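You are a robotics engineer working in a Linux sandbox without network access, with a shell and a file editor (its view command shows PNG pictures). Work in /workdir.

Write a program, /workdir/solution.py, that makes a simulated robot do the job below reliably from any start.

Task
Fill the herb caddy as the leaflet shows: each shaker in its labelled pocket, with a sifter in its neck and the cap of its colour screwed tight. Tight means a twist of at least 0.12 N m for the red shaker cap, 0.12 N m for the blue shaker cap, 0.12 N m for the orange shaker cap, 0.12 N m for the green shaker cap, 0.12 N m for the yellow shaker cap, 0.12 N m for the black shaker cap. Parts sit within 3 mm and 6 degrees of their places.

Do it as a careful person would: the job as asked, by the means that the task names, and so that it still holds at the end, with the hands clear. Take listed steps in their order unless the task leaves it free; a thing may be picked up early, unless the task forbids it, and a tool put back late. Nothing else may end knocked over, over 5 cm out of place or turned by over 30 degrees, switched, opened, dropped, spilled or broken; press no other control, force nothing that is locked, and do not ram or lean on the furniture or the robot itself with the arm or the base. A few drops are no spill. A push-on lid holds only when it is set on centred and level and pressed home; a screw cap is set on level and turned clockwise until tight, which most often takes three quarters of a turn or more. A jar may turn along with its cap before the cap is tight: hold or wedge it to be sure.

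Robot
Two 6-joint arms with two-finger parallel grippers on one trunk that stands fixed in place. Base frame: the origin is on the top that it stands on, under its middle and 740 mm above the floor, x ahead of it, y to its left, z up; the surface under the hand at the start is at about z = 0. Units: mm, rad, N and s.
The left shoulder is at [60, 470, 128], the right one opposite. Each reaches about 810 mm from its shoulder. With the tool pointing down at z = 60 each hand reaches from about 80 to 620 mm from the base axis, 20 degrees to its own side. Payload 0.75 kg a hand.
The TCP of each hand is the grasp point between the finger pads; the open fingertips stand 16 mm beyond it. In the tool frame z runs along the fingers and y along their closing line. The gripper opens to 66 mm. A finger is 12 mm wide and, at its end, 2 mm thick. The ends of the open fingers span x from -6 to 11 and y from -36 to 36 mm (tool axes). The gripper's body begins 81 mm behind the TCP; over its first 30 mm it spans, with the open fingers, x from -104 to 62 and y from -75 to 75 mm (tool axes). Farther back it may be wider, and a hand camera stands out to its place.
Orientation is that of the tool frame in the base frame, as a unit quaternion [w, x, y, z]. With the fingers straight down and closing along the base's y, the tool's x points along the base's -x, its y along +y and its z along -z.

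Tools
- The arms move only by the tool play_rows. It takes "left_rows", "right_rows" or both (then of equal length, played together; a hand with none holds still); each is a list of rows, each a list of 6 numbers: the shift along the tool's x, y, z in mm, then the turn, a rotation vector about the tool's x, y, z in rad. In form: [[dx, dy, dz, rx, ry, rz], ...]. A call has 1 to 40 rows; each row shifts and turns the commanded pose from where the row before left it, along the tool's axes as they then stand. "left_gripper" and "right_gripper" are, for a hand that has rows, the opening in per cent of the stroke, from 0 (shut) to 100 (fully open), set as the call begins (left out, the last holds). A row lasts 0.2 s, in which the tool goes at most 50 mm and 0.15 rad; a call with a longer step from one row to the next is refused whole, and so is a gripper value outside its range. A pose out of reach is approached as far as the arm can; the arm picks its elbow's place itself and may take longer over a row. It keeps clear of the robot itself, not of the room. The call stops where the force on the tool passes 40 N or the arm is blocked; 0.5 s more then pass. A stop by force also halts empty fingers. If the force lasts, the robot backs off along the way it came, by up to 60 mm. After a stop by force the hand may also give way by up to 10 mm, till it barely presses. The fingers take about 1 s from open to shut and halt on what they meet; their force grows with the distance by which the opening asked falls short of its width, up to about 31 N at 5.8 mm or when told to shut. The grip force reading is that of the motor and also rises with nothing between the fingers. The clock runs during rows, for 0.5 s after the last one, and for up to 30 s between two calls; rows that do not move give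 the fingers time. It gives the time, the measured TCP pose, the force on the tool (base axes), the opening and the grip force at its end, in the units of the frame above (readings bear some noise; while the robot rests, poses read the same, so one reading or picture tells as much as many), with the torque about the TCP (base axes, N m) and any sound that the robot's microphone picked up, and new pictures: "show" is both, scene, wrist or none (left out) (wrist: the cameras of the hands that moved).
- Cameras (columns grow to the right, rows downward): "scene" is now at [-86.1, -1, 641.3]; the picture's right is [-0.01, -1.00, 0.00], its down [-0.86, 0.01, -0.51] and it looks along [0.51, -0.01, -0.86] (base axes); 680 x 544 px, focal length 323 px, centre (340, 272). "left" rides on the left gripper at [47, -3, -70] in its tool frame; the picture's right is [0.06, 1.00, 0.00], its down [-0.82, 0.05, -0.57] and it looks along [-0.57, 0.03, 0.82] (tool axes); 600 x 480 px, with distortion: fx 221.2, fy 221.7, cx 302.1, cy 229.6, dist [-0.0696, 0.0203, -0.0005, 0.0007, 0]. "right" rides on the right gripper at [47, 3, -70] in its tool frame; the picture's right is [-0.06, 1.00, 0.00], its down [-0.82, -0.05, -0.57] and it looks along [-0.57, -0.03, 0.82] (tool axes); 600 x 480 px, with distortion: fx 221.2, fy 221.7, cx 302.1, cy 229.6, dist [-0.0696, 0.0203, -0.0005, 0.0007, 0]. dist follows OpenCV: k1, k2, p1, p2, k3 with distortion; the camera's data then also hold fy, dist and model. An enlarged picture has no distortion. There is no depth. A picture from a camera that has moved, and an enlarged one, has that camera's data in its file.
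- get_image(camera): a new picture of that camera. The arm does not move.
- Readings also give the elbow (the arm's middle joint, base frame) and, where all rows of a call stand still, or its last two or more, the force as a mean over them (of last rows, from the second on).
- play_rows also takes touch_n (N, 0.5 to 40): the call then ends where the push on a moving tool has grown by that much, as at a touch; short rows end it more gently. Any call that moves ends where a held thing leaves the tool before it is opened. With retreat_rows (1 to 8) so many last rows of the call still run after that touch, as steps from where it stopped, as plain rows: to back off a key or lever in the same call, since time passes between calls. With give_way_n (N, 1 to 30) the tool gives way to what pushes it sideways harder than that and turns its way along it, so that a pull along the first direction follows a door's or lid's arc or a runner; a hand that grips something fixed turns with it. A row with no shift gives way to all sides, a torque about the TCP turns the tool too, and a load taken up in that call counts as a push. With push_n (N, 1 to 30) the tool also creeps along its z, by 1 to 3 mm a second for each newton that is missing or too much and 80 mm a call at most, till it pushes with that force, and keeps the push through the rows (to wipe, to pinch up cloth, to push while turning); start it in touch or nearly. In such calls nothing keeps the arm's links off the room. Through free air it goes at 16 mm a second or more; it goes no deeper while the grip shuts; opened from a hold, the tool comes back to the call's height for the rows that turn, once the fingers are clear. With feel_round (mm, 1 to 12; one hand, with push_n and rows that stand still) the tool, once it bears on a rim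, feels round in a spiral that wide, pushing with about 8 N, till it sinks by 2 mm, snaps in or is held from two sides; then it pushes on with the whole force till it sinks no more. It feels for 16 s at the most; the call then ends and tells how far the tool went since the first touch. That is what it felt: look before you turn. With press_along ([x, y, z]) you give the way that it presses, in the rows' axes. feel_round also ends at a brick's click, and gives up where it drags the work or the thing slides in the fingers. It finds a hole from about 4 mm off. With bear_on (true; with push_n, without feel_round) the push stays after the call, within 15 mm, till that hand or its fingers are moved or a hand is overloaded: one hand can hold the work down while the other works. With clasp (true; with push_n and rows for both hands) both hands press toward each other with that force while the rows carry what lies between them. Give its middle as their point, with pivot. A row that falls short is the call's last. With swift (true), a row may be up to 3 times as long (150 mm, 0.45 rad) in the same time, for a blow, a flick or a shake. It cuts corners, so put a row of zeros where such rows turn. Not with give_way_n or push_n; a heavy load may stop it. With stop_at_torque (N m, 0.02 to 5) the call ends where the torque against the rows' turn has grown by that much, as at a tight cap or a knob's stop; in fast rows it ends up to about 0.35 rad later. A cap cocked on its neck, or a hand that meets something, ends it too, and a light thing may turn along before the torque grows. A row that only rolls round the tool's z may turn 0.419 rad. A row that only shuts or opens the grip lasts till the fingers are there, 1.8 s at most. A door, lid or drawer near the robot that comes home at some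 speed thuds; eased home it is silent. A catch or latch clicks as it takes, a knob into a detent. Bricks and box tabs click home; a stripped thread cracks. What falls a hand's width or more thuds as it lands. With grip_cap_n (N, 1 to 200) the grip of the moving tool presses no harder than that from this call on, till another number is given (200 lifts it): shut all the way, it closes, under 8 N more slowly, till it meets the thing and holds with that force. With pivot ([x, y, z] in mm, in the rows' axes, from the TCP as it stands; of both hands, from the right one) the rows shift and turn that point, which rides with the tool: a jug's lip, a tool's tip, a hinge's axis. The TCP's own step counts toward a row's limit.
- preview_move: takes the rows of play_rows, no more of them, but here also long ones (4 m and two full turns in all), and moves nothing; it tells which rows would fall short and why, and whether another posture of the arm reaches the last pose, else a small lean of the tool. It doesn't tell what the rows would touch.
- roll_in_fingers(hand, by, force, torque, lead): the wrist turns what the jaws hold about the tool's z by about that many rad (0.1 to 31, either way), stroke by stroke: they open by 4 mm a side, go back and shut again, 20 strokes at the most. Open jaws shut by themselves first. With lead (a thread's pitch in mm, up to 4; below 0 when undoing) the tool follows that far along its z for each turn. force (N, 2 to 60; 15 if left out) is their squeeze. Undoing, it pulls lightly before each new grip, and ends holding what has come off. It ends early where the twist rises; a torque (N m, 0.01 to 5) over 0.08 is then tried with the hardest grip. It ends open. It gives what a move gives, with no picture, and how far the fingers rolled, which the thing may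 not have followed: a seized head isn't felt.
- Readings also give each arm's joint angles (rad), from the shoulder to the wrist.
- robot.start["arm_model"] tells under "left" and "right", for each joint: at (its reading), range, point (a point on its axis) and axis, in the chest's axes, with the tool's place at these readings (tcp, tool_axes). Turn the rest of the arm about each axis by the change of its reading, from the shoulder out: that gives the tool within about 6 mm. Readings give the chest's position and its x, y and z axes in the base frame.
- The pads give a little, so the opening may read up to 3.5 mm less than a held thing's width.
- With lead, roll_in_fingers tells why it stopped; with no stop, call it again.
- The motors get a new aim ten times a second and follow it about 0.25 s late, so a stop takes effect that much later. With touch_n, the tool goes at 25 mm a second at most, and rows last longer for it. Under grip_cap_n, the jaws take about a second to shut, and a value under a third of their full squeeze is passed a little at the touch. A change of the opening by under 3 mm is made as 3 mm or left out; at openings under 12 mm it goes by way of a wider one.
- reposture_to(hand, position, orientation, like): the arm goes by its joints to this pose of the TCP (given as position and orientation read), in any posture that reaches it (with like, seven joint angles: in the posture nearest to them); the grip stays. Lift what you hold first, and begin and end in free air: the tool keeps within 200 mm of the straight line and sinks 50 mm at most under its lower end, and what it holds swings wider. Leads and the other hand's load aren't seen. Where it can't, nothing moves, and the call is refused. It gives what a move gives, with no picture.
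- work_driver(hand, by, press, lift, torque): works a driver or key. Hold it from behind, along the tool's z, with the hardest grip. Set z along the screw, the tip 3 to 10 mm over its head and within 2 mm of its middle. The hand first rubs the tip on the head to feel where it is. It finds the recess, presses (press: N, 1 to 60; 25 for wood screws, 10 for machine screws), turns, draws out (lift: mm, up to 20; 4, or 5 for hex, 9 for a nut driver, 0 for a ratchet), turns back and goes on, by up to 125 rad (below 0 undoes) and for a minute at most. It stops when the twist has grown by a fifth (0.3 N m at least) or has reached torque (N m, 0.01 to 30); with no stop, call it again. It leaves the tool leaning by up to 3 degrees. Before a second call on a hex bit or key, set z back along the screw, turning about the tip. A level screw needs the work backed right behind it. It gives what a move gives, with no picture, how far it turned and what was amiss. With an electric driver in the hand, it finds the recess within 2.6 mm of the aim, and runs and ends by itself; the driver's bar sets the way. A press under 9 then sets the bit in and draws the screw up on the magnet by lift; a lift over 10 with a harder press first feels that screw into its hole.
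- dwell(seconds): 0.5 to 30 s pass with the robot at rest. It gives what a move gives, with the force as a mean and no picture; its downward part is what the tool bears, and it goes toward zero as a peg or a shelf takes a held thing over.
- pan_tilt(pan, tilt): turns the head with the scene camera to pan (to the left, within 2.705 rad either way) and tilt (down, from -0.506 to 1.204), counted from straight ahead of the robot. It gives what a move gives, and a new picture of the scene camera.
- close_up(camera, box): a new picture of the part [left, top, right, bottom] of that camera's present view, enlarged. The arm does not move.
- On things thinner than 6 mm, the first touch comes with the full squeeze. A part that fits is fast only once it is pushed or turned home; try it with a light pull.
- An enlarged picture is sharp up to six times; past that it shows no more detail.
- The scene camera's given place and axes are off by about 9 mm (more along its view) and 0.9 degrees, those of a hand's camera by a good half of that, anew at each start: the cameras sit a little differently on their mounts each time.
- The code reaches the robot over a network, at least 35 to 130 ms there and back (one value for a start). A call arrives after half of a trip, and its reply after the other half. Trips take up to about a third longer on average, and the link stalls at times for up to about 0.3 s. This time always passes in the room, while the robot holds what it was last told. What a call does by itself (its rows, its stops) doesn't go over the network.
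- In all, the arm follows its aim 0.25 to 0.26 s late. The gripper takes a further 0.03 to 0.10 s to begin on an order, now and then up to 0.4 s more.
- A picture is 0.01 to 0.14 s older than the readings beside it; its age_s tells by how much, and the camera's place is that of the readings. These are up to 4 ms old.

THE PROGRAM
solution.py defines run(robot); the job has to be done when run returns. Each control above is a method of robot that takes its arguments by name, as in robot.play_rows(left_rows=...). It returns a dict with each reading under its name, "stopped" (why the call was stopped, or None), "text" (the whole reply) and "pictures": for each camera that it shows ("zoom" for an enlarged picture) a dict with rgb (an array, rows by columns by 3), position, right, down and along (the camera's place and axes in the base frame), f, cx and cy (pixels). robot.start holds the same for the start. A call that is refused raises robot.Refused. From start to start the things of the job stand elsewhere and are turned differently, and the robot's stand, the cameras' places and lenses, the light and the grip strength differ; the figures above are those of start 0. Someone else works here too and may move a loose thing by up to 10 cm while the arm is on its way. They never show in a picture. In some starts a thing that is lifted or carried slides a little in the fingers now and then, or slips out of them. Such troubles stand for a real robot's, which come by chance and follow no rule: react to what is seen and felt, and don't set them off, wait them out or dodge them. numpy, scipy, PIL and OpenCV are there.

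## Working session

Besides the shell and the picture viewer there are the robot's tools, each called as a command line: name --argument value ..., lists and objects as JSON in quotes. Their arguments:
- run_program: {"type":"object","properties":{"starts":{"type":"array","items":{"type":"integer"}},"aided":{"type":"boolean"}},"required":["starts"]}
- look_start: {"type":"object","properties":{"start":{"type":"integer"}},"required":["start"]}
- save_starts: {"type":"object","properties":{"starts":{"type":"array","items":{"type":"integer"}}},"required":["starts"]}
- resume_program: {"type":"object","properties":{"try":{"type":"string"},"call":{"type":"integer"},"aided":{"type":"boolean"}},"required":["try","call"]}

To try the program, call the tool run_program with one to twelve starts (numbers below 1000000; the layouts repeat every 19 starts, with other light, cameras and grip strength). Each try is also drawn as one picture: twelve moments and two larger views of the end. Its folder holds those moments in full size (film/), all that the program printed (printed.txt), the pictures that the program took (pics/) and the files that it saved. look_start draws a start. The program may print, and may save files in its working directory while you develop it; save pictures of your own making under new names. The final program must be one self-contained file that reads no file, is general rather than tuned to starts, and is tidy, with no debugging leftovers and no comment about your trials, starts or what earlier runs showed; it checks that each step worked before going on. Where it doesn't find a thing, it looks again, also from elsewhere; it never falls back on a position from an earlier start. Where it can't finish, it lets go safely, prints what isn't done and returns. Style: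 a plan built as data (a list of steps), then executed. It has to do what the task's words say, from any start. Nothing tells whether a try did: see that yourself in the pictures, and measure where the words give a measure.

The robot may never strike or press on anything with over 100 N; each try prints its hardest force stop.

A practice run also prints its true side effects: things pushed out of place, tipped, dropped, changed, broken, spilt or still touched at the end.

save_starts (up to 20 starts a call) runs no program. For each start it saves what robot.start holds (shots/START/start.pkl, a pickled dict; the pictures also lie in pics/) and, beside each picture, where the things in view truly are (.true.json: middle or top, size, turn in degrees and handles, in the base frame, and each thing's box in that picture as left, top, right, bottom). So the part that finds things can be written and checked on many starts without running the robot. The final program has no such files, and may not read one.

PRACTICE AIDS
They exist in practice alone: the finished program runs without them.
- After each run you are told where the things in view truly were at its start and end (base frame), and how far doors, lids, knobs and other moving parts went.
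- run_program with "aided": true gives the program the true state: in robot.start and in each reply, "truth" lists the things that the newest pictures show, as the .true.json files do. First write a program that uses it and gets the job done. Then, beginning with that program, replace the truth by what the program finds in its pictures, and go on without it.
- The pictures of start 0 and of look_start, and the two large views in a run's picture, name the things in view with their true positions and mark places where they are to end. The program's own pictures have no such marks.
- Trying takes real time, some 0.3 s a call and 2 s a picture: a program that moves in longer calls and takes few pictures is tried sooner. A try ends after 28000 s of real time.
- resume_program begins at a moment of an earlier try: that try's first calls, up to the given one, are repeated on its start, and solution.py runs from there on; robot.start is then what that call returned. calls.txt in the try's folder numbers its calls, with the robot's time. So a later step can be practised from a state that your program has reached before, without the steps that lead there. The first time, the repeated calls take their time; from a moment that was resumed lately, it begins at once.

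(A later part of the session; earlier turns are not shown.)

```bash
cd /workdir && cat src/p5_work.py; cat dev/head.py dev/full.py dev/e18.py
```

```text
# ------------------------------------------------------------------ handling

# How an upright thing is taken: the TCP's height over its foot, its axis along the tool's x, and the
# open gap.  A fallen one is pinched at the height of its waist, which then lies this deep in the tool.
Grasp = namedtuple("Grasp", "height ahead opening waist depth")
GRASPS = {"shaker": Grasp(58.0, 3.0, 60.0, 48.0, 6.0), "sifter": Grasp(23.5, 3.0, 47.0, 10.0, 12.0),
          "cap": Grasp(21.0, 0.0, 56.0, 12.0, 8.0)}
# How near to its shoulder's axis, and how far from it, an upright hand can pick.
FOOT_ROOM, PICKING_REACH = 150.0, 566.0
# How far the tool leans about its closing line to turn a thing: camera down, and camera up.
SWING = (-0.87, 0.70)


def leaning(yaw, lean):
    """The axes of a tool whose wrist is leant from the vertical towards its heading."""
    return turn(yaw * UP) @ turn([0, lean, 0]) @ DOWN


def pinch_of(thing, yaw, lean=0.0):
    """The tool pose that takes a fallen thing, with the fingertips just clear of what it lies on."""
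    grasp, axes = GRASPS[thing.kind], leaning(yaw, lean)
    tool = pose(axes, carried(thing.pose, grasp.waist * UP) - axes @ [3, 0, grasp.depth])
    tips = carried(tool, [(x, 0, TIP) for x in (-4, 10)])
    return shifted(tool, max(bottom_of(thing.kind, thing.pose) + 1.5 - tips[:, 2].min(), 0) * UP)


def grasp_of(arm, thing, yaw):
    """The tool pose, of this heading, that takes a thing; the wrist leans away from the arm's foot and the mast."""
    place, grasp, own = place_of(thing), GRASPS[thing.kind], yaw - yaw_of(thing.pose)
    lean = 0.3 * ramp(FOOT_ROOM + 22 - arm.chain.radius(place), 0, 45) * np.cos(arm.chain.roll_for(place, yaw))
    lean += 0.42 * ramp(MAST_RADIUS + 77 - apart(place, MAST), 0, 40) * np.cos(yaw - bearing(place))
    if slant_of(thing.pose) > LEANING:
        return pinch_of(thing, yaw, lean)
    upright = thing.pose @ pointing_down(grasp.ahead * heading(own) + grasp.height * UP, own)
    return upright @ about(np.array([grasp.ahead, 0, TIP - 4]), turn([0, lean, 0]))


def yaws_for(kind, T):
    """The headings from which a thing of this kind and pose can be held."""
    if slant_of(T) > LEANING and tilt_of(T) > 0.2:
        return bearing(T[:3, 2]) + np.array([0, np.pi])
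    return yaw_of(T) + np.arange(0, 2 * np.pi - 0.01, np.pi / 2 if kind == "shaker" else np.pi / 12)


def squared(kind, seat):
    """How a thing sits in the tool once the pads have centred it and turned it to lie flat between them."""
    axes = turn([0, -pitch_of(seat), 0]) @ DOWN
    twist = yaw_of(pose(axes.T) @ seat)
    twist -= wrapped(twist, np.pi / 2) if kind == "shaker" else 0
    waist = GRASPS[kind].waist * UP
    return pose(axes @ turn(twist * UP), carried(seat, waist) * [1, 0, 1] - axes @ waist)


def unevenness(view, thing, yaw):
    """How strong the edges are where the fingertips would come down: a tray's rim shows so."""
    across, along = heading(yaw + np.pi / 2), heading(yaw)
    spots = grid([*range(-32, -21, 2), *range(22, 33, 2)], range(-12, 9, 2))
    points = at_height(place_of(thing), bottom_of(thing.kind, thing.pose) + 9) + spots[..., :1] * across + spots[..., 1:] * along
    grey = np.log(view.sample(view.pixels(points)).mean(-1) + 10)
    change = [np.abs(np.diff(part, axis=axis))[np.delete(seen, 0, axis) & np.delete(seen, -1, axis)]
              for part, seen in zip(np.split(grey, 2), np.split(view.shows(points), 2)) for axis in (0, 1)]
    return float(np.mean(np.append(ramp(np.concatenate(change), 0.06, 0.2), 0.1)))


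class Hands(Bench):
    """Takes things up and puts them down."""

    def merit(self, arm, tool, opening, place):
        """How good a tool pose is to work in: clear of things and of the arm's own foot, and easy on the wrist."""
        roll = abs(arm.chain.roll_for(place, yaw_of(tool)))
        points = carried(tool, hand(opening))
        ahead = max(points[:, 0].max() - 500, 0)
        cramped = max(FOOT_ROOM + 35 * min(roll, 1) - arm.chain.radius(place), 0)
        cramped += max(MAST_RADIUS + 10 - apart(points, MAST).min(), 0)
        balked = sum(apart(tool[:3, 3], other[:3, 3]) < 15 and abs(wrapped(yaw_of(tool) - yaw_of(other))) < 0.4
                     for other in self.balked)
        return (min(self.clearance(points, place), 12) - roll - 100 * (roll > FULL_ROLL)
                - 3 * cramped - 0.1 * ahead - 40 * balked)

    def best_yaw(self, arm, thing, view=None):
        def merit(yaw):
            rough = unevenness(view, thing, yaw) if view and thing.kind != "shaker" else 0
            return self.merit(arm, grasp_of(arm, thing, yaw), GRASPS[thing.kind].opening, place_of(thing)) - 60 * rough

        return max(yaws_for(thing.kind, thing.pose), key=merit)

    def shut_on(self, arm, thing, tool):
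        """Shuts the fingers on a thing at this tool pose; gives the thing as it then sits in the tool."""
        self.balked.append(tool)
        arm.move(tool, speed=12)
        if arm.tool[2, 3] > tool[2, 3] + 7:
            raise Trouble(f"something is in the way to the {thing.kind}")
        arm.settle(tool, level=1.5, upright=0.8 if thing.kind == "sifter" else 1.5)
        seat = squared(thing.kind, inverse(arm.tool) @ thing.pose)
        arm.grip(0)
        if not fingers_on(arm, thing.kind):
            raise Trouble(f"the fingers did not close on the {thing.kind}")
        self.balked.pop()
        return thing._replace(pose=seat)

    def close_on(self, arm, thing, yaw):
        """Takes a last close look at a thing from just above it, goes down and shuts the fingers."""
        tool = grasp_of(arm, thing, yaw)
        top = carried(inverse(tool) @ thing.pose, body_of(thing.kind))[:, 2].min()
        self.balked.append(tool)
        arm.travel(tool @ pose(None, (top - TIP - 8) * UP), SAFE_HEIGHT, GRASPS[thing.kind].opening)
        thing = self.sight(arm, thing, 8, doubt_of(thing))
        if thing is None:
            raise Trouble("the part has gone from under the hand")
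        self.balked.pop()
        if thing.kind == "shaker" or slant_of(thing.pose) > LEANING:
            yaw = min(yaws_for(thing.kind, thing.pose), key=lambda other: abs(wrapped(other - yaw)))
        tool = grasp_of(arm, thing, yaw)
        miss = carried(inverse(tool), arm.tool[:3, 3])
        if np.hypot(*miss[:2]) > 2.5:
            arm.settle(tool @ pose(None, miss[2] * UP), level=1.5, upright=2.5, tries=3)
        return self.shut_on(arm, thing, tool)

    def approach(self, arm, thing):
        """Takes the open hand to where it would come down on a thing from."""
        tool = grasp_of(arm, thing, self.best_yaw(self.use(arm), thing))
        back = max(SAFE_HEIGHT - tool[2, 3], 60) / -tool[2, 2]
        arm.travel(tool @ pose(None, -back * UP), SAFE_HEIGHT, GRASPS[thing.kind].opening)

    def pick(self, arm, thing):
        self.approach(arm, thing)
        self.forget(thing)
        thing, view = self.examine(arm, thing)
        if thing is None:
            raise Trouble("the part is not where it was")
        yaw = self.best_yaw(arm, thing, view)
        if thing.kind != "shaker" and tilt_of(thing.pose) > 0.9 and self.wedged(arm, thing, yaw):
            self.work_free(arm, thing)
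            raise Trouble(f"the {thing.kind} had to be taken out of a gap first")
        arm.held = self.close_on(arm, thing, yaw)
        arm.move(arm.tool @ pose(None, -15 * UP), speed=12)

    def wedged(self, arm, thing, yaw):
        """Whether the fingers have no room on both sides of a thing, or have failed there before."""
        tool, place = grasp_of(arm, thing, yaw), place_of(thing)
        return (self.clearance(carried(tool, hand(KINDS[thing.kind].width + 4)), place) < 0
                or any(apart(tool[:3, 3], other[:3, 3]) < 15 for other in self.balked))

    def work_free(self, arm, thing):
        """Takes a disc that stands on its edge by its two faces, and leaves it on the open table."""
        place, (_, thickness, width, _) = place_of(thing), KINDS[thing.kind]
        tool = max((pointing_down(place + 12 * UP, bearing(thing.pose[:3, 2]) + side * np.pi / 2) for side in (-1, 1)),
                   key=lambda tool: self.merit(arm, tool, thickness + 22, place))
        arm.travel(shifted(tool, 35 * UP), SAFE_HEIGHT, thickness + 22)
        arm.move(tool, speed=10)
        arm.grip(0)
        if arm.opening < thickness / 2:
            raise Trouble(f"the fingers did not close on the {thing.kind}")
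        places, room = self.free_places([arm])
        free = at_height(places[room.argmax()], width / 2 + arm.tool[2, 3] - place[2])
        target = pointing_down(free, bearing(free - arm.chain.shoulder))
        arm.travel(shifted(target, 20 * UP), SAFE_HEIGHT + 10)
        arm.move(target, speed=5, free=False)
        arm.drops.append(free)
        self.let_go(arm)

    def search(self):
        """Seeks the missing parts with the hands' cameras: where one was lost, in the caddy, all over the table."""
        lookouts = [(arm, at_height(place, 0)) for arm in self.arms for place in arm.drops[-1:]]
        lookouts += [(self.nearer_arm(self.caddy[:3, 3]), self.caddy[:3, 3])]
        lookouts += [(arm, at_height(place, 0) * arm.mirror) for arm in self.arms for place in LOOKOUTS]
        self.follow_hints()
        for arm, place in lookouts:
            if self.missing():
                self.use(arm).travel(arm.chain.looking_at(place, 300, self.search_rolls[0]), 180)
                view = arm.look(place + 140 * heading(np.arange(8) * np.pi / 4))
                floors = [2.0] + [POCKET_FLOOR, CADDY_TOP, POCKET_FLOOR + NECK] * int(self.caddy_gap(place) < 40)
                self.gather([(view, place[:2] - 130, place[:2] + 130, floor) for floor in floors], LYING, FALLEN)
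                self.follow_hints()
        if self.missing():
            self.search_rolls.rotate(-1)
            self.mistaken = []

    def follow_hints(self):
        """Takes a close look at each place where a missing part may be."""
        while self.hints:
            hint = self.hints.pop(0)
            if self.is_new(hint, self.mistaken):
                self.mistaken.append(hint)
                arm = self.nearer_arm(place_of(hint))
                self.approach(arm, hint)
                thing = self.examine(arm, hint)[0]
                if thing and self.is_new(thing):
                    self.mistaken.pop()
                    self.note(thing)

    def holding(self, arm, place, yaw, above=0.0):
        """The tool pose, of about this heading, in which the held thing stands at a pose or above it."""
        twist = yaw - yaw_of(place @ inverse(arm.held.pose))
        if arm.held.kind == "shaker":
            twist -= wrapped(twist, np.pi / 2)
        tool = place @ standing(above * UP, twist) @ inverse(arm.held.pose)
        return arm.chain.within_reach(tool, arm.held.pose[:3, 3])

    def bring(self, arm, target):
        """Takes the lowest way to a tool pose: whatever slips from the fingers should not fall far."""
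        chain, ends, depth = arm.chain, np.array([arm.tool[:3, 3], target[:3, 3]]), arm.load[:, 2].max()
        detours = np.vstack([np.zeros(3), 75 * heading(np.arange(12) * np.pi / 6)])
        routes = []
        for first in ends[0] + detours:
            for last in ends[1] + detours:
                corners = np.array([ends[0], first, last, ends[1]])
                along = np.r_[0, np.cumsum(apart(corners[1:], corners[:-1]))]
                marks = np.linspace(0, along[-1], int(along[-1] / 12) + 2)
                places = np.stack([np.interp(marks, along, part) for part in corners.T], 1)
                radii = chain.radius(places)
                if (places[:, 0].max() < ends[:, 0].max() + 10 and radii.max() < max(PICKING_REACH, *radii[[0, -1]]) + 1
                        and radii.min() > min(200, *radii[[0, -1]]) - 1):
                    routes.append(places)
        heights = np.split(self.headroom(arm, np.vstack(routes)), np.cumsum([len(places) for places in routes])[:-1])
        places, heights = min(zip(routes, heights), key=lambda pair: np.sum((pair[1] - depth + 20) ** 2))
        heights = np.minimum(heights, SAFE_HEIGHT - TIP + depth)
        heights[-1] = max(heights[-1], target[2, 3])
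        steps = np.abs(np.arange(len(places)) - np.arange(len(places))[:, None])
        places[:, 2] = np.max(heights - 14 * np.maximum(steps - 1, 0), 1)
        attitudes = np.linspace(chain.polar(arm.tool)[3:], chain.polar(target)[3:], len(places))
        route = [chain.from_polar(np.r_[chain.polar(pose(DOWN, place))[:3], attitude])
                 for place, attitude in zip(places, attitudes)]
        arm.regain_aim()
        arm.move(route[0], *route[1:-1:2], route[-1], target, speed=35)

    def carry(self, arm, place, above, outward=None):
        """Brings the held thing over a pose, its camera looking `outward` if it can; gives the heading."""
        def merit(yaw):
            facing_out = 0 if outward is None else 3 * np.cos(yaw - bearing(outward))
            return self.merit(arm, self.holding(arm, place, yaw), arm.opening + 10, place[:3, 3]) + facing_out

        yaw = max(yaws_for(arm.held.kind, place), key=merit)
        self.bring(arm, self.holding(arm, place, yaw, above))
        return yaw

    def let_go(self, arm, by=13):
        """Opens the fingers and draws them straight up."""
        arm.held = None
        if not arm.lost:
            arm.relax()
        arm.grip(min(arm.opening + by, STROKE))
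        arm.move(raised(arm.tool, SAFE_HEIGHT), speed=25, free=False)

    def free_places(self, arms):
        """Places on the bare table that these arms reach, and how much room there is round each."""
        places = at_height(grid(np.arange(15, 420, 5), np.arange(-400, 401, 5)).reshape(-1, 2), 0)
        reach = np.array([arm.chain.radius(places) for arm in arms])
        open_table = self.open_table(places)
        room = [self.caddy_gap(places) - 55, open_table - 45, np.full(len(places), 20)]
        room += [apart(places, post.place) - post.radius - (115 if post.top > 120 else 55) for post in self.posts()]
        room = np.min(room, 0) - 0.05 * np.abs(reach.max(0) - 400)
        fit = (open_table > 32) & (reach.max(0) < PICKING_REACH) & (room > -45)
        if not fit.any():
            raise Trouble("there is no free place on the table")
        return places[fit], room[fit]

    def touch_down(self, arm, tool):
        """Lowers the held thing from above a tool pose in which it rests on the table; gives it as it lies."""
        arm.move(shifted(tool, 4 * UP), speed=8, free=False)
        if arm.tool[2, 3] < tool[2, 3] + 10:
            arm.move(shifted(tool, -3 * UP), speed=3, free=False)
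        thing = arm.held._replace(pose=arm.tool @ arm.held.pose)
        if arm.tool[2, 3] > tool[2, 3] + 6:
            self.bumps.append(Post(place_of(thing), 10, TRAY_RIM))
            raise Trouble("the table is not free there")
        return thing._replace(pose=shifted(thing.pose, -bottom_of(thing.kind, thing.pose) * UP))

    def set_down(self, arm, arms):
        """Stands the held thing on the table, if it can where all these arms reach it."""
        if abs(pitch_of(self.use(arm).held.pose)) > LEANING:
            thing = self.stand_up(arm)
        else:
            places, room = self.free_places(arms)
            place = standing(places[room.argmax()])
            yaw = self.carry(arm, place, 22)
            self.check_held(arm)
            thing = self.touch_down(arm, self.holding(arm, place, yaw))
        self.loose.append(thing._replace(pose=on_table(thing.pose)))
        self.let_go(arm)
        return self.loose[-1]

    def turning_place(self, arm):
        """A free place, and a heading square to the arm, at which the hand has room to lean both ways."""
        swung = np.vstack([carried(pose(leaning(0, lean), 20 * UP), hand(STROKE)) for lean in (*SWING, 0)]
                          + [at_height(grid((-45, 0, 45), (-22, 22)).reshape(-1, 2), 0)])
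        places = self.free_places([arm])[0]
        places = places[(places[:, :2] % 15 == 0).all(1) & (np.abs(arm.chain.radius(places) - 370) < 140)]
        choices = [(place, bearing(place - arm.chain.shoulder) + side * np.pi / 2) for place in places for side in (-1, 1)]
        if not choices:
            raise Trouble("there is no room to turn a thing over")
        sweeps = np.array([carried(standing(*choice), swung) for choice in choices])
        room = np.minimum(np.maximum(self.open_table(sweeps), sweeps[..., 2] - TRAY_RIM + 15).min(1), 25)
        room += [min(self.clearance(sweep, None), 40) for sweep in sweeps]
        return choices[np.argmax(room - 0.02 * apart(sweeps.mean(1), arm.tool[:3, 3]))]

    def stand_up(self, arm):
        """Turns a thing that is held askew upright: lays it down, leans the hand and grips it anew, as often as need be."""
        place, yaw = self.turning_place(arm)
        kind = arm.held.kind

        def resting_tool(lean, above=0.0):
            return resting(kind, leaning(yaw, lean) @ arm.held.pose[:3, :3], place, above) @ inverse(arm.held.pose)

        self.bring(arm, resting_tool(0, 20))
        gripped = 0.0
        for _ in range(4):
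            self.check_held(arm)
            pitch = wrapped(pitch_of(arm.held.pose) - 0.3) + 0.3
            quarters = min(range(-2, 3), key=lambda count: (max(abs(pitch - count * np.pi / 2 - np.mean(SWING)), 1.0), abs(count)))
            lean = pitch - quarters * np.pi / 2
            arm.move(*[resting_tool(step, 14) for step in np.linspace(gripped, lean, 5)], speed=15)
            thing = self.touch_down(arm, resting_tool(lean))
            if quarters == 0:
                return thing
            arm.held, gripped = None, SWING[quarters < 0]
            arm.relax()
            arm.grip(arm.opening + 7)
            swing = [pinch_of(thing, yaw, step) for step in np.linspace(lean, gripped, 5)]
            arm.move(*[shifted(tool, 3 * UP) for tool in swing], speed=15, free=False)
            arm.held = self.shut_on(arm, thing, swing[-1])
            arm.move(shifted(arm.tool, 14 * UP), speed=10)
        raise Trouble(f"the {kind} cannot be stood up")
# ---- dev only
import sys, pickle, time as _time
np.set_printoptions(precision=1, suppress=True, linewidth=200)
class Rec:
    def __init__(s, robot):
        s._r=robot; s.start=robot.start; s.Refused=robot.Refused; s.n=0; s.truth=robot.start.get('truth'); s.t=0; s.log=open('moves.txt','w',buffering=1); s.jl=open('joints.pkl','wb')
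    def __getattr__(s,name):
        f=getattr(s._r,name)
        def g(**k):
            if s.n>1800: raise SystemExit('call cap')
            r=f(**k); s.n+=1
            if name in('get_image','close_up') and k['camera']!='scene' and s.n<40:
                print('keys',[a for a in r if 'joint' in a],file=s.log)
            if r.get('truth'):
                s.truth=r['truth']
            s.t=r.get('time',s.t)
            side=k.get('hand') or ('left' if 'left_rows' in k else 'right' if 'right_rows' in k else None)
            if side and name!='preview_move':
                rows=k.get(side+'_rows',[]); o={a:b for a,b in k.items() if not a.endswith('_rows') and a not in('hand','position','orientation','like')}
                snd=[(a,b) for a,b in r.items() if 'sound' in a or 'heard' in a]
                print(s.n,s.t,name[:4],side,len(rows),o,r[side+'_position'],'q7',r[side+'_joint angles'][6],'F',r[side+'_wrist_force'],'Mz',r[side+'_moment'][2],'op',r[side+'_opening'],r[side+'_grasp_force'],r['stopped'] or '',snd or '',file=s.log)
                if 'feel_round' in k: print('    FEEL',s.n,[l for l in r['text'].split('\n') if 'touch' in l or 'felt' in l][:1])
                if r['stopped'] and 'stop_at_torque' not in k or snd: print('    !!',s.n,r['stopped'],snd)
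            return r
        return g
def tr(robot,name): return [t for t in (robot.truth or []) if name in t['name']]
def deg(a): return np.round(np.degrees(a),2)
def ps(T): return '%s y%.1f t%.1f'%(T[:3,3],np.degrees(yaw_of(T)),np.degrees(tilt_of(T)))
def err(a,T): return np.round(way_between(T,a.tool)*[1,1,1,57.3,57.3,57.3],1)
def dump_state(b,name,step=None):
    robot=ROBOT
    d={k:v for k,v in b.__dict__.items() if k not in('robot','arms','loose','overview')}; d['mistaken']=[tuple(t) for t in d['mistaken']]; d['hints']=[tuple(t) for t in d['hints']]; d['bumps']=[tuple(t) for t in d['bumps']]
    d=dict(own=d,step=step,call=robot.n+robot.base,start={k:v for k,v in robot.start0.items() if k!='truth'},loose=[tuple(t) for t in b.loose],overview=b.overview and {**b.overview.__dict__,'maps':{},'image':b.overview.image.astype('f2')},
           arms=[dict(errors=a.chain.errors,aim=a.aim,lag=a.lag,lost=a.lost,held=a.held and tuple(a.held),gains=a.gains,joints=a.joints,opening=a.opening) for a in b.arms])
    pickle.dump(d,open(name+'.pkl','wb'))
def load_state(robot,path):
    d=pickle.load(open(path,'rb')); robot.start=robot.start0=d['start']; b=Job(robot); robot.base=d.get('call',0)
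    b.__dict__.update(d.get('own') or {k:d[k] for k in('levelling','caddy','seated')}); b.loose=[Thing(*t) for t in d['loose']]; b.mistaken=[Thing(*t) for t in b.mistaken]; b.hints=[Thing(*t) for t in b.hints]; b.bumps=[Post(*t) for t in b.bumps]
    b.overview=View.__new__(View); b.overview.__dict__.update(d['overview']); b.overview.image=b.overview.image.astype('f4')
    for a,x in zip(b.arms,d['arms']):
        a.chain.errors=x.pop('errors'); h=x.pop('held'); a.__dict__.update(x); a.held=h and Thing(*h)
    return b,d.get('step')
def _save_fit(view,kind,colour,guess,within,doubt,f):
    pickle.dump(dict(kind=kind,colour=colour,guess=guess,within=within,doubt=doubt,fit=f and tuple(f),view={**view.__dict__,'maps':{},'image':view.image.clip(0,255).astype('u1'),'clear':view.clear.astype('u1')}),open('fit_%04d_%s.pkl'%(ROBOT.n,kind),'wb'))
def _wrap():
    global find_near,find_tipped,find_held,find_fallen
    inner4=find_fallen
    def find_fallen(view,kind,colour,low,high,doubt,foot=2.0,guess=None):
        F=inner4(view,kind,colour,low,high,doubt,foot,guess)
        if high[0]-low[0]<70 and (kind!='cap' or F and slant_of(F[0].pose)>1 and F[0].seen>.7): print('        fallen',[(str(middle_of(kind,f.pose)),'%.0f s%.2f n%d'%(np.degrees(slant_of(f.pose)),f.seen,f.count)) for f in F[:2]])
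        return F
    inner3=find_held
    def find_held(view,kind,colour,guess,tool,trust):
        f=inner3(view,kind,colour,guess,tool,trust)
        print('      see',kind,colour,'w8','NONE' if f is None else '%s s%.2f n%d'%(way_between(guess,f.pose)*[1,1,1,57.3,57.3,57.3],f.seen,f.count),'#%d'%ROBOT.n)
        if f is None or f.seen<.62 or np.linalg.norm(way_between(guess,f.pose)[:3])>3: _save_fit(view,kind,colour,guess,8,None,f)
        return f
    inner=find_near; inner2=find_tipped; last=[None]
    def find_tipped(view,kind,colour,guess,within,doubt):
        f=inner2(view,kind,colour,guess,within,doubt)
        if f is not last[0]: print('        tipped','%s s%.2f n%d'%(way_between(guess,f.pose)*[1,1,1,57.3,57.3,57.3],f.seen,f.count))
        return f
    def find_near(view,kind,colour,guess,within,doubt):
        f=last[0]=inner(view,kind,colour,guess,within,doubt)
        if kind!='caddy' or f is None:
            print('      see',kind,colour,'w%d'%within,'NONE' if f is None else '%s s%.2f n%d'%(way_between(guess,f.pose)*[1,1,1,57.3,57.3,57.3],f.seen,f.count),'#%d'%ROBOT.n)
            if f is None or f.seen<.62 or np.linalg.norm(way_between(guess,f.pose)[:3])>(3 if within<10 else 12): _save_fit(view,kind,colour,guess,within,doubt,f)
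        return f
    def trace_(cls,name,after=None,when=None):
        fn=getattr(cls,name)
        def w(self,*a,**k):
            if when and not when(self): return fn(self,*a,**k)
            n=ROBOT.n; old=copy.copy(self.__dict__); r=fn(self,*a,**k)
            print('   ',name,after(self,old,r,*a) if after else '','#%d-%d'%(n,ROBOT.n)); return r
        setattr(cls,name,w)
    trace_(Bench,'check_caddy',lambda s,o,r,a:way_between(o['caddy'],s.caddy)[[0,1,2,5]]*[1,1,1,57.3])
    trace_(Bench,'seek_caddy',lambda s,o,r,a:ps(s.caddy))
    trace_(Bench,'check_held',lambda s,o,r,a,*k:ps(a.held.pose)+' p%.0f'%np.degrees(pitch_of(a.held.pose)))
    trace_(Hands,'search',lambda s,o,r:s.missing(),lambda s:s.missing())
    trace_(Bench,'gather',lambda s,o,r,*a:(s.missing(),[(t.kind,t.colour,str(place_of(t)),round(np.degrees(slant_of(t.pose)))) for t in s.hints if s.is_new(t,s.mistaken)]))
    trace_(Bench,'survey',lambda s,o,r:(s.missing(),[(t.kind,t.colour,str(place_of(t)),round(np.degrees(slant_of(t.pose)))) for t in s.loose if slant_of(t.pose)>.04]))
    trace_(Bench,'examine',lambda s,o,r,a,t:r[0] and (str(place_of(r[0])),'slant %.0f'%np.degrees(slant_of(r[0].pose))))
    trace_(Hands,'turning_place',lambda s,o,r,a:r)
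    trace_(Hands,'touch_down',lambda s,o,r,a,t:(str(place_of(r)),'slant %.0f'%np.degrees(slant_of(r.pose)),'pitch %.0f'%np.degrees(pitch_of(a.held.pose)),str(err(a,t))))
    trace_(Hands,'pick',lambda s,o,r,a,t:(a.side,t.kind,t.colour,ps(t.pose),a.opening))
    trace_(Hands,'set_down',lambda s,o,r,*a:ps(r.pose))
    trace_(Job,'best_slide',lambda s,o,r:(r,s.reach_to(np.array([s.pocket(c)[:3,3] for c in POCKETS])).max(),s.reach_to(np.array([s.pocket(c)[:3,3]+r for c in POCKETS])).max()))
    trace_(Job,'lower',lambda s,o,r,a,p,y:(r,str(way_between(p,a.tool@a.held.pose)[:5]*[1,1,1,57,57]),'r%.0f'%a.chain.radius(p[:3,3])))
    trace_(Arm,'dip',lambda s,o,r,d:('%.1f'%d,str((s.tool-s.chain.true_pose(o['joints']))[:3,3]),s.reply[s.side+'_wrist_force']))
    trace_(Job,'twist',lambda s,o,r,a,c:('TIGHT' if c in s.tight else 'loose','%.2f'%a.wrist))
    trace_(Job,'confirm',lambda s,o,r,a,k,c:ps(inverse(s.pocket(c))@r))
_wrap()
def _wrap2():
    inner=Arm.rows
    def rows(self,rows,opening=None,**o):
        before=self.joints.copy(); r=inner(self,rows,opening,**o); s=self.side
        pickle.dump(dict(n=ROBOT.n,side=s,aim=self.aim.copy(),before=before,joints=self.joints.copy(),lag=self.lag.copy(),lost=self.lost,held=self.held and self.held.kind,rows=len(rows),o=o,stopped=r['stopped'],
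            F=r[s+'_wrist_force'],M=r[s+'_moment'],J=self.chain.forward(self.joints)[1],T=self.chain.forward(self.joints)[0],raw=np.array(r[s+'_joint angles'])[JOINTS],read=read_pose(r,s),Traw=self.chain.forward(np.array(r[s+'_joint angles'])[JOINTS])[0],elbow=r[s+'_elbow']),ROBOT.jl); ROBOT.jl.flush()
        return r
    Arm.rows=rows
_wrap2()
def begin(robot):
    global ROBOT
    ROBOT=Rec(robot); ROBOT.start0=ROBOT.start; ROBOT.base=0; sys.stdout=open('out.txt','w',buffering=1); return ROBOT
def go(job,first=0,last=99):
    t0=_time.time()
    for i,step in list(enumerate(PLAN))[first:last]:
        print('STEP',i,step.words,'call',ROBOT.n+ROBOT.base,'t',ROBOT.t,'real %.0f'%(_time.time()-t0))
        if i: dump_state(job,'state_%02d'%i,i)
        if not carry_out(job,step):
            print('FAILED',step.words); carry_out(job,PLAN[-1]); return
        if i==0: print('  caddy',ps(job.caddy),'loose',len(job.loose))
    dump_state(job,'state_end',i+1); print('DONE call',ROBOT.n+ROBOT.base,'t',ROBOT.t,'real %.0f'%(_time.time()-t0))
def run(robot):
    robot=begin(robot); go(Job(robot))
# dev only: lets parts fall at random moments while they are carried
def run(robot):
    robot=begin(robot); job=Job(robot)
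    rng=np.random.default_rng(int(robot.start['pictures']['scene']['rgb'].astype(int).sum())%100000)
    st=dict(left=None,count=0)
    inner=Arm.rows; pick=Hands.pick
    def pk(self,arm,thing):
        st['left']=None; pick(self,arm,thing)
        if st['count']<4 and rng.random()<.17: st['left']=int(rng.uniform(0,48))
    def rows(self,rows,opening=None,**o):
        if self.held and st['left'] is not None and not o and opening is None:
            k=st['left']
            if k<len(rows):
                st['left']=None; st['count']+=1
                if k: inner(self,rows[:k])
                print('DROP',self.held.kind,self.held.colour,(self.tool@self.held.pose)[:3,3],'gap %.0f'%job.caddy_gap(self.tool[:3,3]),'#%d'%ROBOT.n)
                inner(self,rows[k:k+2],self.opening+7); r=inner(self,[STILL],0)
                r['stopped']='dev: the held thing left the tool'; return r
            st['left']-=len(rows)
        return inner(self,rows,opening,**o)
    Hands.pick=pk; Arm.rows=rows
    go(job)
```

```bash
cd /workdir && cat src/p3_arm.py
```

```text
# ------------------------------------------------------------------ the arms

JOINTS = [0, 1, 3, 4, 5, 6]
DEAD_BAND = np.array([2.5, 12.5, 6.0, 3.0, 3.0, 2.5]) / 1000
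USUAL_LAG = np.array([0.0, 2.0, -7.0, 0.0, 0.0, 0.0]) / 1000
LAG_PER_MM = np.array([0.0, -0.046, 0.0, 0.0, 0.0, 0.0]) / 1000
SCATTER = np.array([1.5, 3.0, 4.0, 2.0, 3.0, 2.5]) / 1000
STRAIGHT_ELBOW, WRIST_TO_TCP, FULL_REACH, FULL_ROLL = 0.3, 200.0, 590.0, 2.8
STROKE, TIP = 66.0, 16.0
# The noise of a read place over that of a read joint, in mm per rad.
FINENESS = 250.0
STILL = [0.0] * 6
SIGHT = np.array([-0.25, 0.0, 0.97])
# What an arm's readings may be off by: joint offsets, sag of shoulder and elbow with reach,
# a shift of the arm's foot, and a nudge of the camera on its mount.
ERROR_SIZES = np.array([0.03] * 6 + [0.015] * 2 + [12, 12, 6] + [4] * 3 + [0.008] * 3)


def fingers(opening):
    """Convex pieces that cover both fingers as the hand's camera sees them, in the tool's frame."""
    pieces = ([(8.5, 0, 16), (8.5, 2.5, 16), (-2, 0, 16), (9, 23, -18), (-42, 14, -52)],
              [(9, 23, -18), (9, 110, -22), (-42, 14, -52), (-29, 13, -67), (9, 110, -67)])
    return [(np.array(piece) + [0, opening / 2, 0]) * [1, side, 1] for piece in pieces for side in (-1, 1)]


def hand(opening):
    """Points on the outside of the fingers and of the gripper's body, in the tool's frame."""
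    profile = ((-3, 9, 2.5, 16), (-7, 9, 7, 8), (-12, 9, 12, 0), (-25, 9, 23, -18), (-30, 9, 45, -24))
    half = [(x, opening / 2 + y, z) for back, front, y, z in profile for x in (back, front)]
    half += [(62, 15, -60), (25, 75, -81), (-25, 75, -81), (-70, 30, -81), (-104, 25, -81), (-104, 0, -81)]
    half += [(x, 25, z) for x in (-60, 60) for z in (-125, -170)]
    return np.vstack([np.array(half) * [1, side, 1] for side in (-1, 1)])


def read_pose(reply, side):
    w, x, y, z = reply[side + "_orientation"]
    return pose(Rotation.from_quat([x, y, z, w]).as_matrix(), reply[side + "_position"])


class Chain:
    """An arm's kinematics, both as the motors read them and as they truly are."""

    def __init__(self, start, side):
        model = {key: np.array(value) for key, value in start["arm_model"][side].items()}
        chest = pose(np.array(start["chest axes"], float).T, start["chest position"])
        self.zero, self.limits = model["at"][JOINTS], model["range"][JOINTS]
        self.limits[2, 0] = STRAIGHT_ELBOW
        self.points = carried(chest, model["point"][JOINTS])
        self.axes = model["axis"][JOINTS] @ chest[:3, :3].T
        self.axes /= np.linalg.norm(self.axes, axis=1, keepdims=True)
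        self.home = chest @ pose(turn(turn_of(model["tool_axes"].T)), model["tcp"])
        self.shoulder = self.points[1]
        self.clockwise = np.sign(self.axes[5] @ self.home[:3, 2])
        self.mount = inverse(read_pose(start, side)) @ camera_pose(start["pictures"][side])
        self.errors = np.zeros(len(ERROR_SIZES))

    def forward(self, joints):
        """The tool's pose as it would be read, and its Jacobian."""
        T, points, axes = np.eye(4), [], []
        for rotation, point, axis in zip(turn(self.axes * (joints - self.zero)[:, None]), self.points, self.axes):
            points.append(carried(T, point))
            axes.append(T[:3, :3] @ axis)
            T = T @ pose(rotation, point - rotation @ point)
        T = T @ self.home
        return T, np.hstack([np.cross(axes, T[:3, 3] - points), axes]).T

    def backward(self, target, joints):
        """The joints, nearest to the given ones, at which this pose would be read."""
        for _ in range(40):
            T, jacobian = self.forward(joints)
            step = np.linalg.lstsq(jacobian, way_between(T, target), rcond=None)[0]
            joints = np.clip(joints + step * min(1, 0.3 / (np.abs(step).max() + 1e-12)), *self.limits.T)
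            if np.abs(step).max() < 1e-5:
                break
        return joints

    def offsets(self, place):
        reach = apart(place, self.shoulder) / 450 - 1
        return self.errors[:6] + reach * np.r_[0, self.errors[6:8], 0, 0, 0]

    def true_pose(self, joints):
        place = self.forward(joints + self.errors[:6])[0][:3, 3] + self.errors[8:11]
        return shifted(self.forward(joints + self.offsets(place))[0], self.errors[8:11])

    def joints_for(self, target, near):
        offsets = self.offsets(target[:3, 3])
        return self.backward(shifted(target, -self.errors[8:11]), near + offsets) - offsets

    def camera(self):
        """The hand camera's pose in the tool's frame."""
        return self.mount @ nudge(self.errors[11:])

    def fit_errors(self, sightings, caddy):
        """Fits the errors to sightings of the caddy: (joints, its pose for the camera, firmness).

        Returns the worst miss that is left, in standard deviations.
        """
        slack = np.diag([0.25] * 3 + [0.0012] * 3) ** 2
        weights = [np.linalg.cholesky(np.linalg.inv(np.linalg.inv(firmness) + slack)).T for *_, firmness in sightings]

        def misses(scaled):
            self.errors = scaled * ERROR_SIZES
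            view = self.camera()
            return np.concatenate([scaled] + [weight @ nudge_of(inverse(caddy) @ self.true_pose(joints) @ view @ seen)
                                              for weight, (joints, seen, _) in zip(weights, sightings)])

        best = least_squares(misses, self.errors / ERROR_SIZES, ftol=1e-4)
        return float(np.abs(misses(best.x)).max())

    def looking_at(self, point, distance, roll, lean=(0, 0)):
        """A tool pose within reach from which the camera sees this point clear of the fingers."""
        azimuth = bearing(np.asarray(point) - self.shoulder)
        for outward in np.arange(lean[0], 0.9, 0.01):
            rotation = turn(azimuth * UP) @ turn([lean[1], -outward, 0]) @ turn(roll * UP) @ DOWN
            target = pose(rotation, point - rotation @ (self.mount[:3, 3] + distance * SIGHT))
            if self.stretch(target) <= FULL_REACH - 15:
                return target
        raise Trouble("that place cannot be looked at")

    def radius(self, places):
        return apart(places, self.shoulder + self.errors[8:11])

    def stretch(self, target):
        """How far the wrist is from the shoulder when the tool has this pose."""
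        wrist = target[:3, 3] - WRIST_TO_TCP * target[:3, 2]
        return float(np.linalg.norm(wrist - self.shoulder - self.errors[8:11]))

    def within_reach(self, target, point=(0, 0, 0)):
        """The pose itself, or leant outward about a point of the tool as little as it takes to reach it."""
        axis = np.cross(heading(bearing(target[:3, 3] - self.shoulder)), UP)
        for lean in np.arange(0, 0.7, 0.005):
            leant = about(carried(target, point), turn(lean * axis)) @ target
            if self.stretch(leant) <= FULL_REACH:
                return leant
        raise Trouble("that place is out of reach")

    def polar(self, T):
        """A pose as azimuth, radius, height, two tilts and roll: good numbers to interpolate."""
        azimuth = bearing(T[:3, 3] - self.shoulder)
        local = turn(-azimuth * UP) @ T[:3, :3]
        axis = np.cross(-UP, local[:, 2])
        tilt = axis * tilt_of(T) / max(np.linalg.norm(axis), 1e-9)
        return np.array([azimuth, apart(T[:3, 3], self.shoulder), T[2, 3], *tilt[:2], yaw_of(turn(-tilt) @ local)])

    def from_polar(self, numbers):
        azimuth, radius, z, *tilt, roll = numbers
        return pose(turn(azimuth * UP) @ turn([*tilt, 0]) @ turn(roll * UP) @ DOWN,
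                    at_height(self.shoulder + radius * heading(azimuth), z))

    def roll_for(self, place, yaw):
        return wrapped(yaw - bearing(np.asarray(place) - self.shoulder))


class Arm:
    """Moves one hand to true poses, making up for the dead band of each joint."""

    def __init__(self, robot, side):
        self.robot, self.side = robot, side
        self.mirror = np.array([1, 1 if side == "left" else -1, 1])
        self.chain = Chain(robot.start, side)
        self.take(robot.start)
        self.aim = self.joints.copy()
        self.lag = USUAL_LAG.copy()
        self.lost = True
        self.held = None
        self.drops = []
        self.gains = np.ones(3)
        self.lens = View(robot.start["pictures"][side], np.eye(4), self.gains)

    def take(self, reply):
        """Keeps a reply's readings; the TCP's place, which is read more finely, refines the joints."""
        joints = np.array(reply[self.side + "_joint angles"])[JOINTS]
        T, jacobian = self.chain.forward(joints)
        slope, miss = jacobian[:3], reply[self.side + "_position"] - T[:3, 3]
        self.joints = joints + slope.T @ np.linalg.solve(slope @ slope.T + FINENESS ** 2 * np.eye(3), miss)
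        self.opening = reply[self.side + "_opening"]
        self.twist = -float(self.tool[:3, 2] @ reply[self.side + "_moment"])
        self.reply = reply
        return reply

    @property
    def tool(self):
        return self.chain.true_pose(self.joints)

    @property
    def wrist(self):
        """How far the wrist is rolled clockwise."""
        return self.chain.clockwise * self.joints[5]

    @property
    def load(self):
        """Points that span the held thing, in the tool's frame."""
        return carried(self.held.pose, body_of(self.held.kind))

    def look(self, points=None):
        """A picture of the hand's camera with the fingers masked; given points, a close-up of them."""
        if points is None:
            picture = self.robot.get_image(camera=self.side)["pictures"][self.side]
            gains = balance_of(picture["rgb"])
            self.gains = self.gains if gains is None else gains
        else:
            self.lens.camera = self.tool @ self.chain.camera()
            picture = self.robot.close_up(camera=self.side, box=self.lens.box_round(points))["pictures"]["zoom"]
        view = View(picture, self.tool @ self.chain.camera(), self.gains)
        return view.without(carried(self.tool, piece) for piece in fingers(self.opening))

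    def rows(self, rows, opening=None, **options):
        """Plays rows, and notes the place if the held thing is lost on the way."""
        options[self.side + "_rows"] = [[float(value) for value in row] for row in rows]
        if opening is not None:
            options[self.side + "_gripper"] = float(np.clip(100 * opening / STROKE, 0, 100))
        self.take(self.robot.play_rows(**options))
        if self.held and self.opening < KINDS[self.held.kind].width - 12:
            self.held = None
            self.drops.append(self.tool[:3, 3])
            self.let_feel(self.reply)
            raise Trouble("the part has slipped from the fingers")
        return self.reply

    def grip(self, opening):
        self.rows([STILL], opening)

    def relax(self):
        """Stops pressing on whatever the tool touches."""
        if self.lost:
            self.regain_aim()
        else:
            self.command([self.aim_for(self.joints)])

    def aim_for(self, joints):
        """The commanded joints under which the arm rests at these."""
        return joints + self.lag + LAG_PER_MM * self.chain.radius(self.chain.forward(joints)[0][:3, 3])

    def roll(self, angle, step, pitch=0.0, **options):
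        """Rolls the tool clockwise, by at most `step` a row, following a thread of this pitch."""
        count, ahead = max(int(np.ceil(abs(angle) / step)), 1), pitch * angle / (2 * np.pi)
        aim = self.aim + np.r_[np.zeros(5), self.chain.clockwise * angle]
        self.aim = self.chain.backward(self.chain.forward(aim)[0] @ pose(None, ahead * UP), aim)
        if self.rows([[0, 0, ahead / count, 0, 0, angle / count]] * count + [STILL], **options)["stopped"]:
            self.let_feel(self.reply)

    def let_feel(self, reply):
        """Takes the reply of a call in which the robot chose its own aim."""
        self.take(reply)
        self.aim, self.lost = self.aim_for(self.joints), True
        return reply

    def regain_aim(self):
        """Sets the commanded pose anew, since it drifts over many rows and the robot changes it at a stop."""
        aim = self.aim_for(self.joints)
        T = self.chain.forward(aim)[0]
        x, y, z, w = Rotation.from_matrix(T[:3, :3]).as_quat()
        self.lost = False
        with suppress(self.robot.Refused):
            self.take(self.robot.reposture_to(hand=self.side, position=T[:3, 3].tolist(), orientation=[w, x, y, z],
                                              like=np.insert(aim, 2, 0).tolist()))
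            self.aim = aim

    def command(self, aims, opening=None):
        """Leads the commanded joints through these aims; False if the robot stopped on the way."""
        rows = []
        for aim in aims:
            count = 1
            while True:
                poses = [self.chain.forward(joints)[0] for joints in np.linspace(self.aim, aim, count + 1)]
                steps = np.array([nudge_of(inverse(a) @ b) for a, b in zip(poses, poses[1:])])
                if (np.linalg.norm(steps.reshape(-1, 2, 3), axis=2) < [49, 0.148]).all():
                    break
                count += 1
            rows.extend(steps)
            self.aim = aim
        rows.append(STILL)
        for first in range(0, len(rows), 40):
            if self.rows(rows[first:first + 40], opening)["stopped"]:
                break
        if self.reply["stopped"] or np.abs(self.aim - self.joints).max() > 0.25:
            self.let_feel(self.reply)
            return False
        return True

    def follow(self, path, opening=None, free=True):
        """Goes through joint values, each joint led by its lag and, while it moves, by its dead band."""
        if self.lost:
            self.regain_aim()
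        aims, last, way = [], self.joints, np.zeros(6)
        for joints in path:
            moves = np.abs(joints - last) > 0.0008
            way = np.where(moves, np.sign(joints - last), way)
            last = np.where(moves, joints, last)
            aims.append(self.aim_for(last) + way * DEAD_BAND)
        done = self.command(aims, opening)
        if done and free:
            self.lag += np.clip(0.25 * (last - self.joints), -0.005, 0.005)
            self.lag = np.clip(self.lag, USUAL_LAG - 0.014, USUAL_LAG + 0.014)
        return done

    def path_through(self, targets, speed):
        """Joint values, one a row, for an eased move round the shoulder through these poses."""
        chain = self.chain
        keys = np.array([chain.polar(T) for T in [self.tool, *targets]])
        change = np.abs(np.diff(keys, axis=0))
        length = np.maximum(np.linalg.norm(change[:, :3] * [keys[:, 1].max(), 1, 1], axis=1) / speed,
                            (change[:, 0] + np.linalg.norm(change[:, 3:], axis=1)) / 0.14)
        path, joints = [], self.joints
        for first, last, rows in zip(keys, keys[1:], length):
            count = int(np.ceil(1.3 * rows + 1e-6))
            shares = np.arange(1, count + 1) / count
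            for share in shares - 0.045 * np.sin(2 * np.pi * shares):
                joints = chain.joints_for(chain.within_reach(chain.from_polar(first + share * (last - first))), joints)
                path.append(joints)
        return path

    def move(self, *targets, speed=45.0, opening=None, free=True):
        """Goes through these poses, at `speed` mm a row at most."""
        if not self.follow(self.path_through(targets, speed), opening, free) and free:
            raise Trouble(f"the {self.side} arm was stopped: {self.reply['stopped']}")

    def travel(self, target, height, opening=None):
        """Goes to a pose by way of a safe height."""
        here = self.tool
        over = [raised(T, height) for T in (here, target) if T[2, 3] < height - 3]
        near = apart(here[:3, 3], target[:3, 3]) < 12 and abs(wrapped(yaw_of(here) - yaw_of(target))) < 0.3
        if not near:
            self.regain_aim()
        self.move(*([] if near else over), target, opening=opening)

    def hinged(self, joints, rise):
        """These joints, with the shoulder alone turned so that the tool rises by some mm."""
        return joints + np.eye(6)[1] * rise / self.chain.forward(joints)[1][2, 1]

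    def over(self, target, rise):
        """The pose from which a dip of this depth leads to the target."""
        return self.chain.true_pose(self.hinged(self.chain.joints_for(target, self.joints), rise))

    def dip(self, depth):
        """Lowers the tool by the shoulder alone: with the other joints at rest it keeps its line best."""
        self.follow([self.hinged(self.joints, -depth * share) for share in (0.5, 1)], free=False)

    def settle(self, target, point=(0, 0, 0), level=0.8, upright=1.5, tries=8, free=True):
        """Small moves of few joints, till a point of the tool is at its place in the target pose."""
        weights = 1 / np.array([level, level, upright, 0.02, 0.02, 0.025])
        target = self.chain.within_reach(target, point)
        for left in range(tries, -1, -1):
            tool = self.tool
            miss = weights * way_between(tool @ pose(None, point), target @ pose(None, point))
            if max(np.hypot(*miss[:2]), np.hypot(*miss[3:5]), *np.abs(miss[[2, 5]])) < 1 + 0.1 * (tries - left):
                return True
            if left:
                jacobian = self.chain.forward(self.joints)[1]
                jacobian[:3] += np.cross(jacobian[3:].T, tool[:3, :3] @ np.asarray(point, float)).T
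                self.follow([self.joints + surest_step(jacobian * weights[:, None], miss)], free=free)
        return False


def surest_step(jacobian, miss):
    """The joint step that mends a miss best, given that each joint that moves stops a little off."""
    best, least = None, np.inf
    for count in range(1, 64):
        used = np.array([count >> i & 1 for i in range(6)], bool)
        step = np.zeros(6)
        step[used] = np.linalg.lstsq(jacobian[:, used], miss, rcond=None)[0]
        cost = np.sum((jacobian @ step - miss) ** 2) + np.sum((jacobian * used * SCATTER) ** 2)
        if cost < least:
            best, least = step, cost
    return best
```

```bash
cd /workdir && grep -n "STEP\|DROP\|FAILED\|: " runs/046_start141/out.txt | head -70; echo; grep -n "STEP\|DROP\|FAILED\|: " runs/046_start143/out.txt | head -70
```

```text
1:STEP 0 find the caddy and its parts call 0 t 0 real 0
4:STEP 1 calibrate the right arm call 8 t 7.8 real 35
5:STEP 2 calibrate the left arm call 32 t 53.3 real 70
6:STEP 3 look for any part that the head did not find call 58 t 97.9 real 100
7:STEP 4 stand the orange shaker in its pocket call 58 t 97.9 real 100
20:DROP shaker orange [138.9 -82.2  22.7] gap 60 #90
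21:stand the orange shaker in its pocket: the part has slipped from the fingers
53:STEP 5 stand the red shaker in its pocket call 159 t 283.0 real 254
67:STEP 6 stand the green shaker in its pocket call 188 t 323.8 real 290
72:DROP shaker green [316.5 129.7  44.7] gap -41 #200
73:stand the green shaker in its pocket: the part has slipped from the fingers
95:DROP shaker green [236.9 -25.3  36.5] gap -37 #262
109:STEP 7 stand the blue shaker in its pocket call 285 t 469.9 real 436
122:STEP 8 stand the black shaker in its pocket call 308 t 496.8 real 463
144:STEP 9 stand the yellow shaker in its pocket call 353 t 563.6 real 521
158:STEP 10 put a sifter in the orange shaker call 377 t 596.4 real 554
174:STEP 11 put a sifter in the red shaker call 399 t 621.8 real 581
179:DROP sifter None [211.4  48.1  98.1] gap -5 #412
181:put a sifter in the red shaker: the part has slipped from the fingers
186:put a sifter in the red shaker: the left arm was stopped: None
191:put a sifter in the red shaker: the left arm was stopped: None
196:put a sifter in the red shaker: the left arm was stopped: None
201:put a sifter in the red shaker: the left arm was stopped: None
206:put a sifter in the red shaker: the left arm was stopped: None
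211:put a sifter in the red shaker: the left arm was stopped: None
212:FAILED put a sifter in the red shaker

1:STEP 0 find the caddy and its parts call 0 t 0 real 0
4:STEP 1 calibrate the right arm call 8 t 7.6 real 83
5:STEP 2 calibrate the left arm call 32 t 75.1 real 121
6:STEP 3 look for any part that the head did not find call 58 t 119.8 real 149
11:STEP 4 stand the orange shaker in its pocket call 66 t 138.6 real 164
37:STEP 5 stand the red shaker in its pocket call 129 t 242.0 real 251
65:STEP 6 stand the green shaker in its pocket call 189 t 325.3 real 325
79:STEP 7 stand the blue shaker in its pocket call 212 t 357.8 real 357
84:    !! 224 stopped in row 8 (left hand): the held thing left the tool; the commanded pose is now the measured one []
85:stand the blue shaker in its pocket: the part has slipped from the fingers
106:stand the blue shaker in its pocket: the part is not where it was
125:STEP 8 stand the black shaker in its pocket call 309 t 551.8 real 574
139:STEP 9 stand the yellow shaker in its pocket call 334 t 586.1 real 611
147:stand the yellow shaker in its pocket: the shaker does not sit well in the fingers
157:stand the yellow shaker in its pocket: the part is not where it was
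191:STEP 10 put a sifter in the orange shaker call 440 t 805.3 real 877
207:STEP 11 put a sifter in the red shaker call 464 t 836.8 real 908
212:DROP sifter None [267.5 122.7  93.3] gap 16 #475
213:put a sifter in the red shaker: the part has slipped from the fingers
267:STEP 12 put a sifter in the green shaker call 578 t 1204.5 real 1378
316:STEP 13 put a sifter in the blue shaker call 676 t 1543.8 real 1774
345:STEP 14 put a sifter in the black shaker call 723 t 1656.5 real 1908
349:put a sifter in the black shaker: the part is not where it was
389:DROP sifter None [ 195.3 -250.9   30. ] gap 194 #819
390:put a sifter in the black shaker: the part has slipped from the fingers
462:STEP 15 put a sifter in the yellow shaker call 980 t 2530.5 real 2946
489:put a sifter in the yellow shaker: no sifter is to be found
526:put a sifter in the yellow shaker: no sifter is to be found
563:put a sifter in the yellow shaker: no sifter is to be found
606:put a sifter in the yellow shaker: no sifter is to be found
652:put a sifter in the yellow shaker: no sifter is to be found
701:put a sifter in the yellow shaker: no sifter is to be found
713:put a sifter in the yellow shaker: the part is not where it was
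714:FAILED put a sifter in the yellow shaker
```

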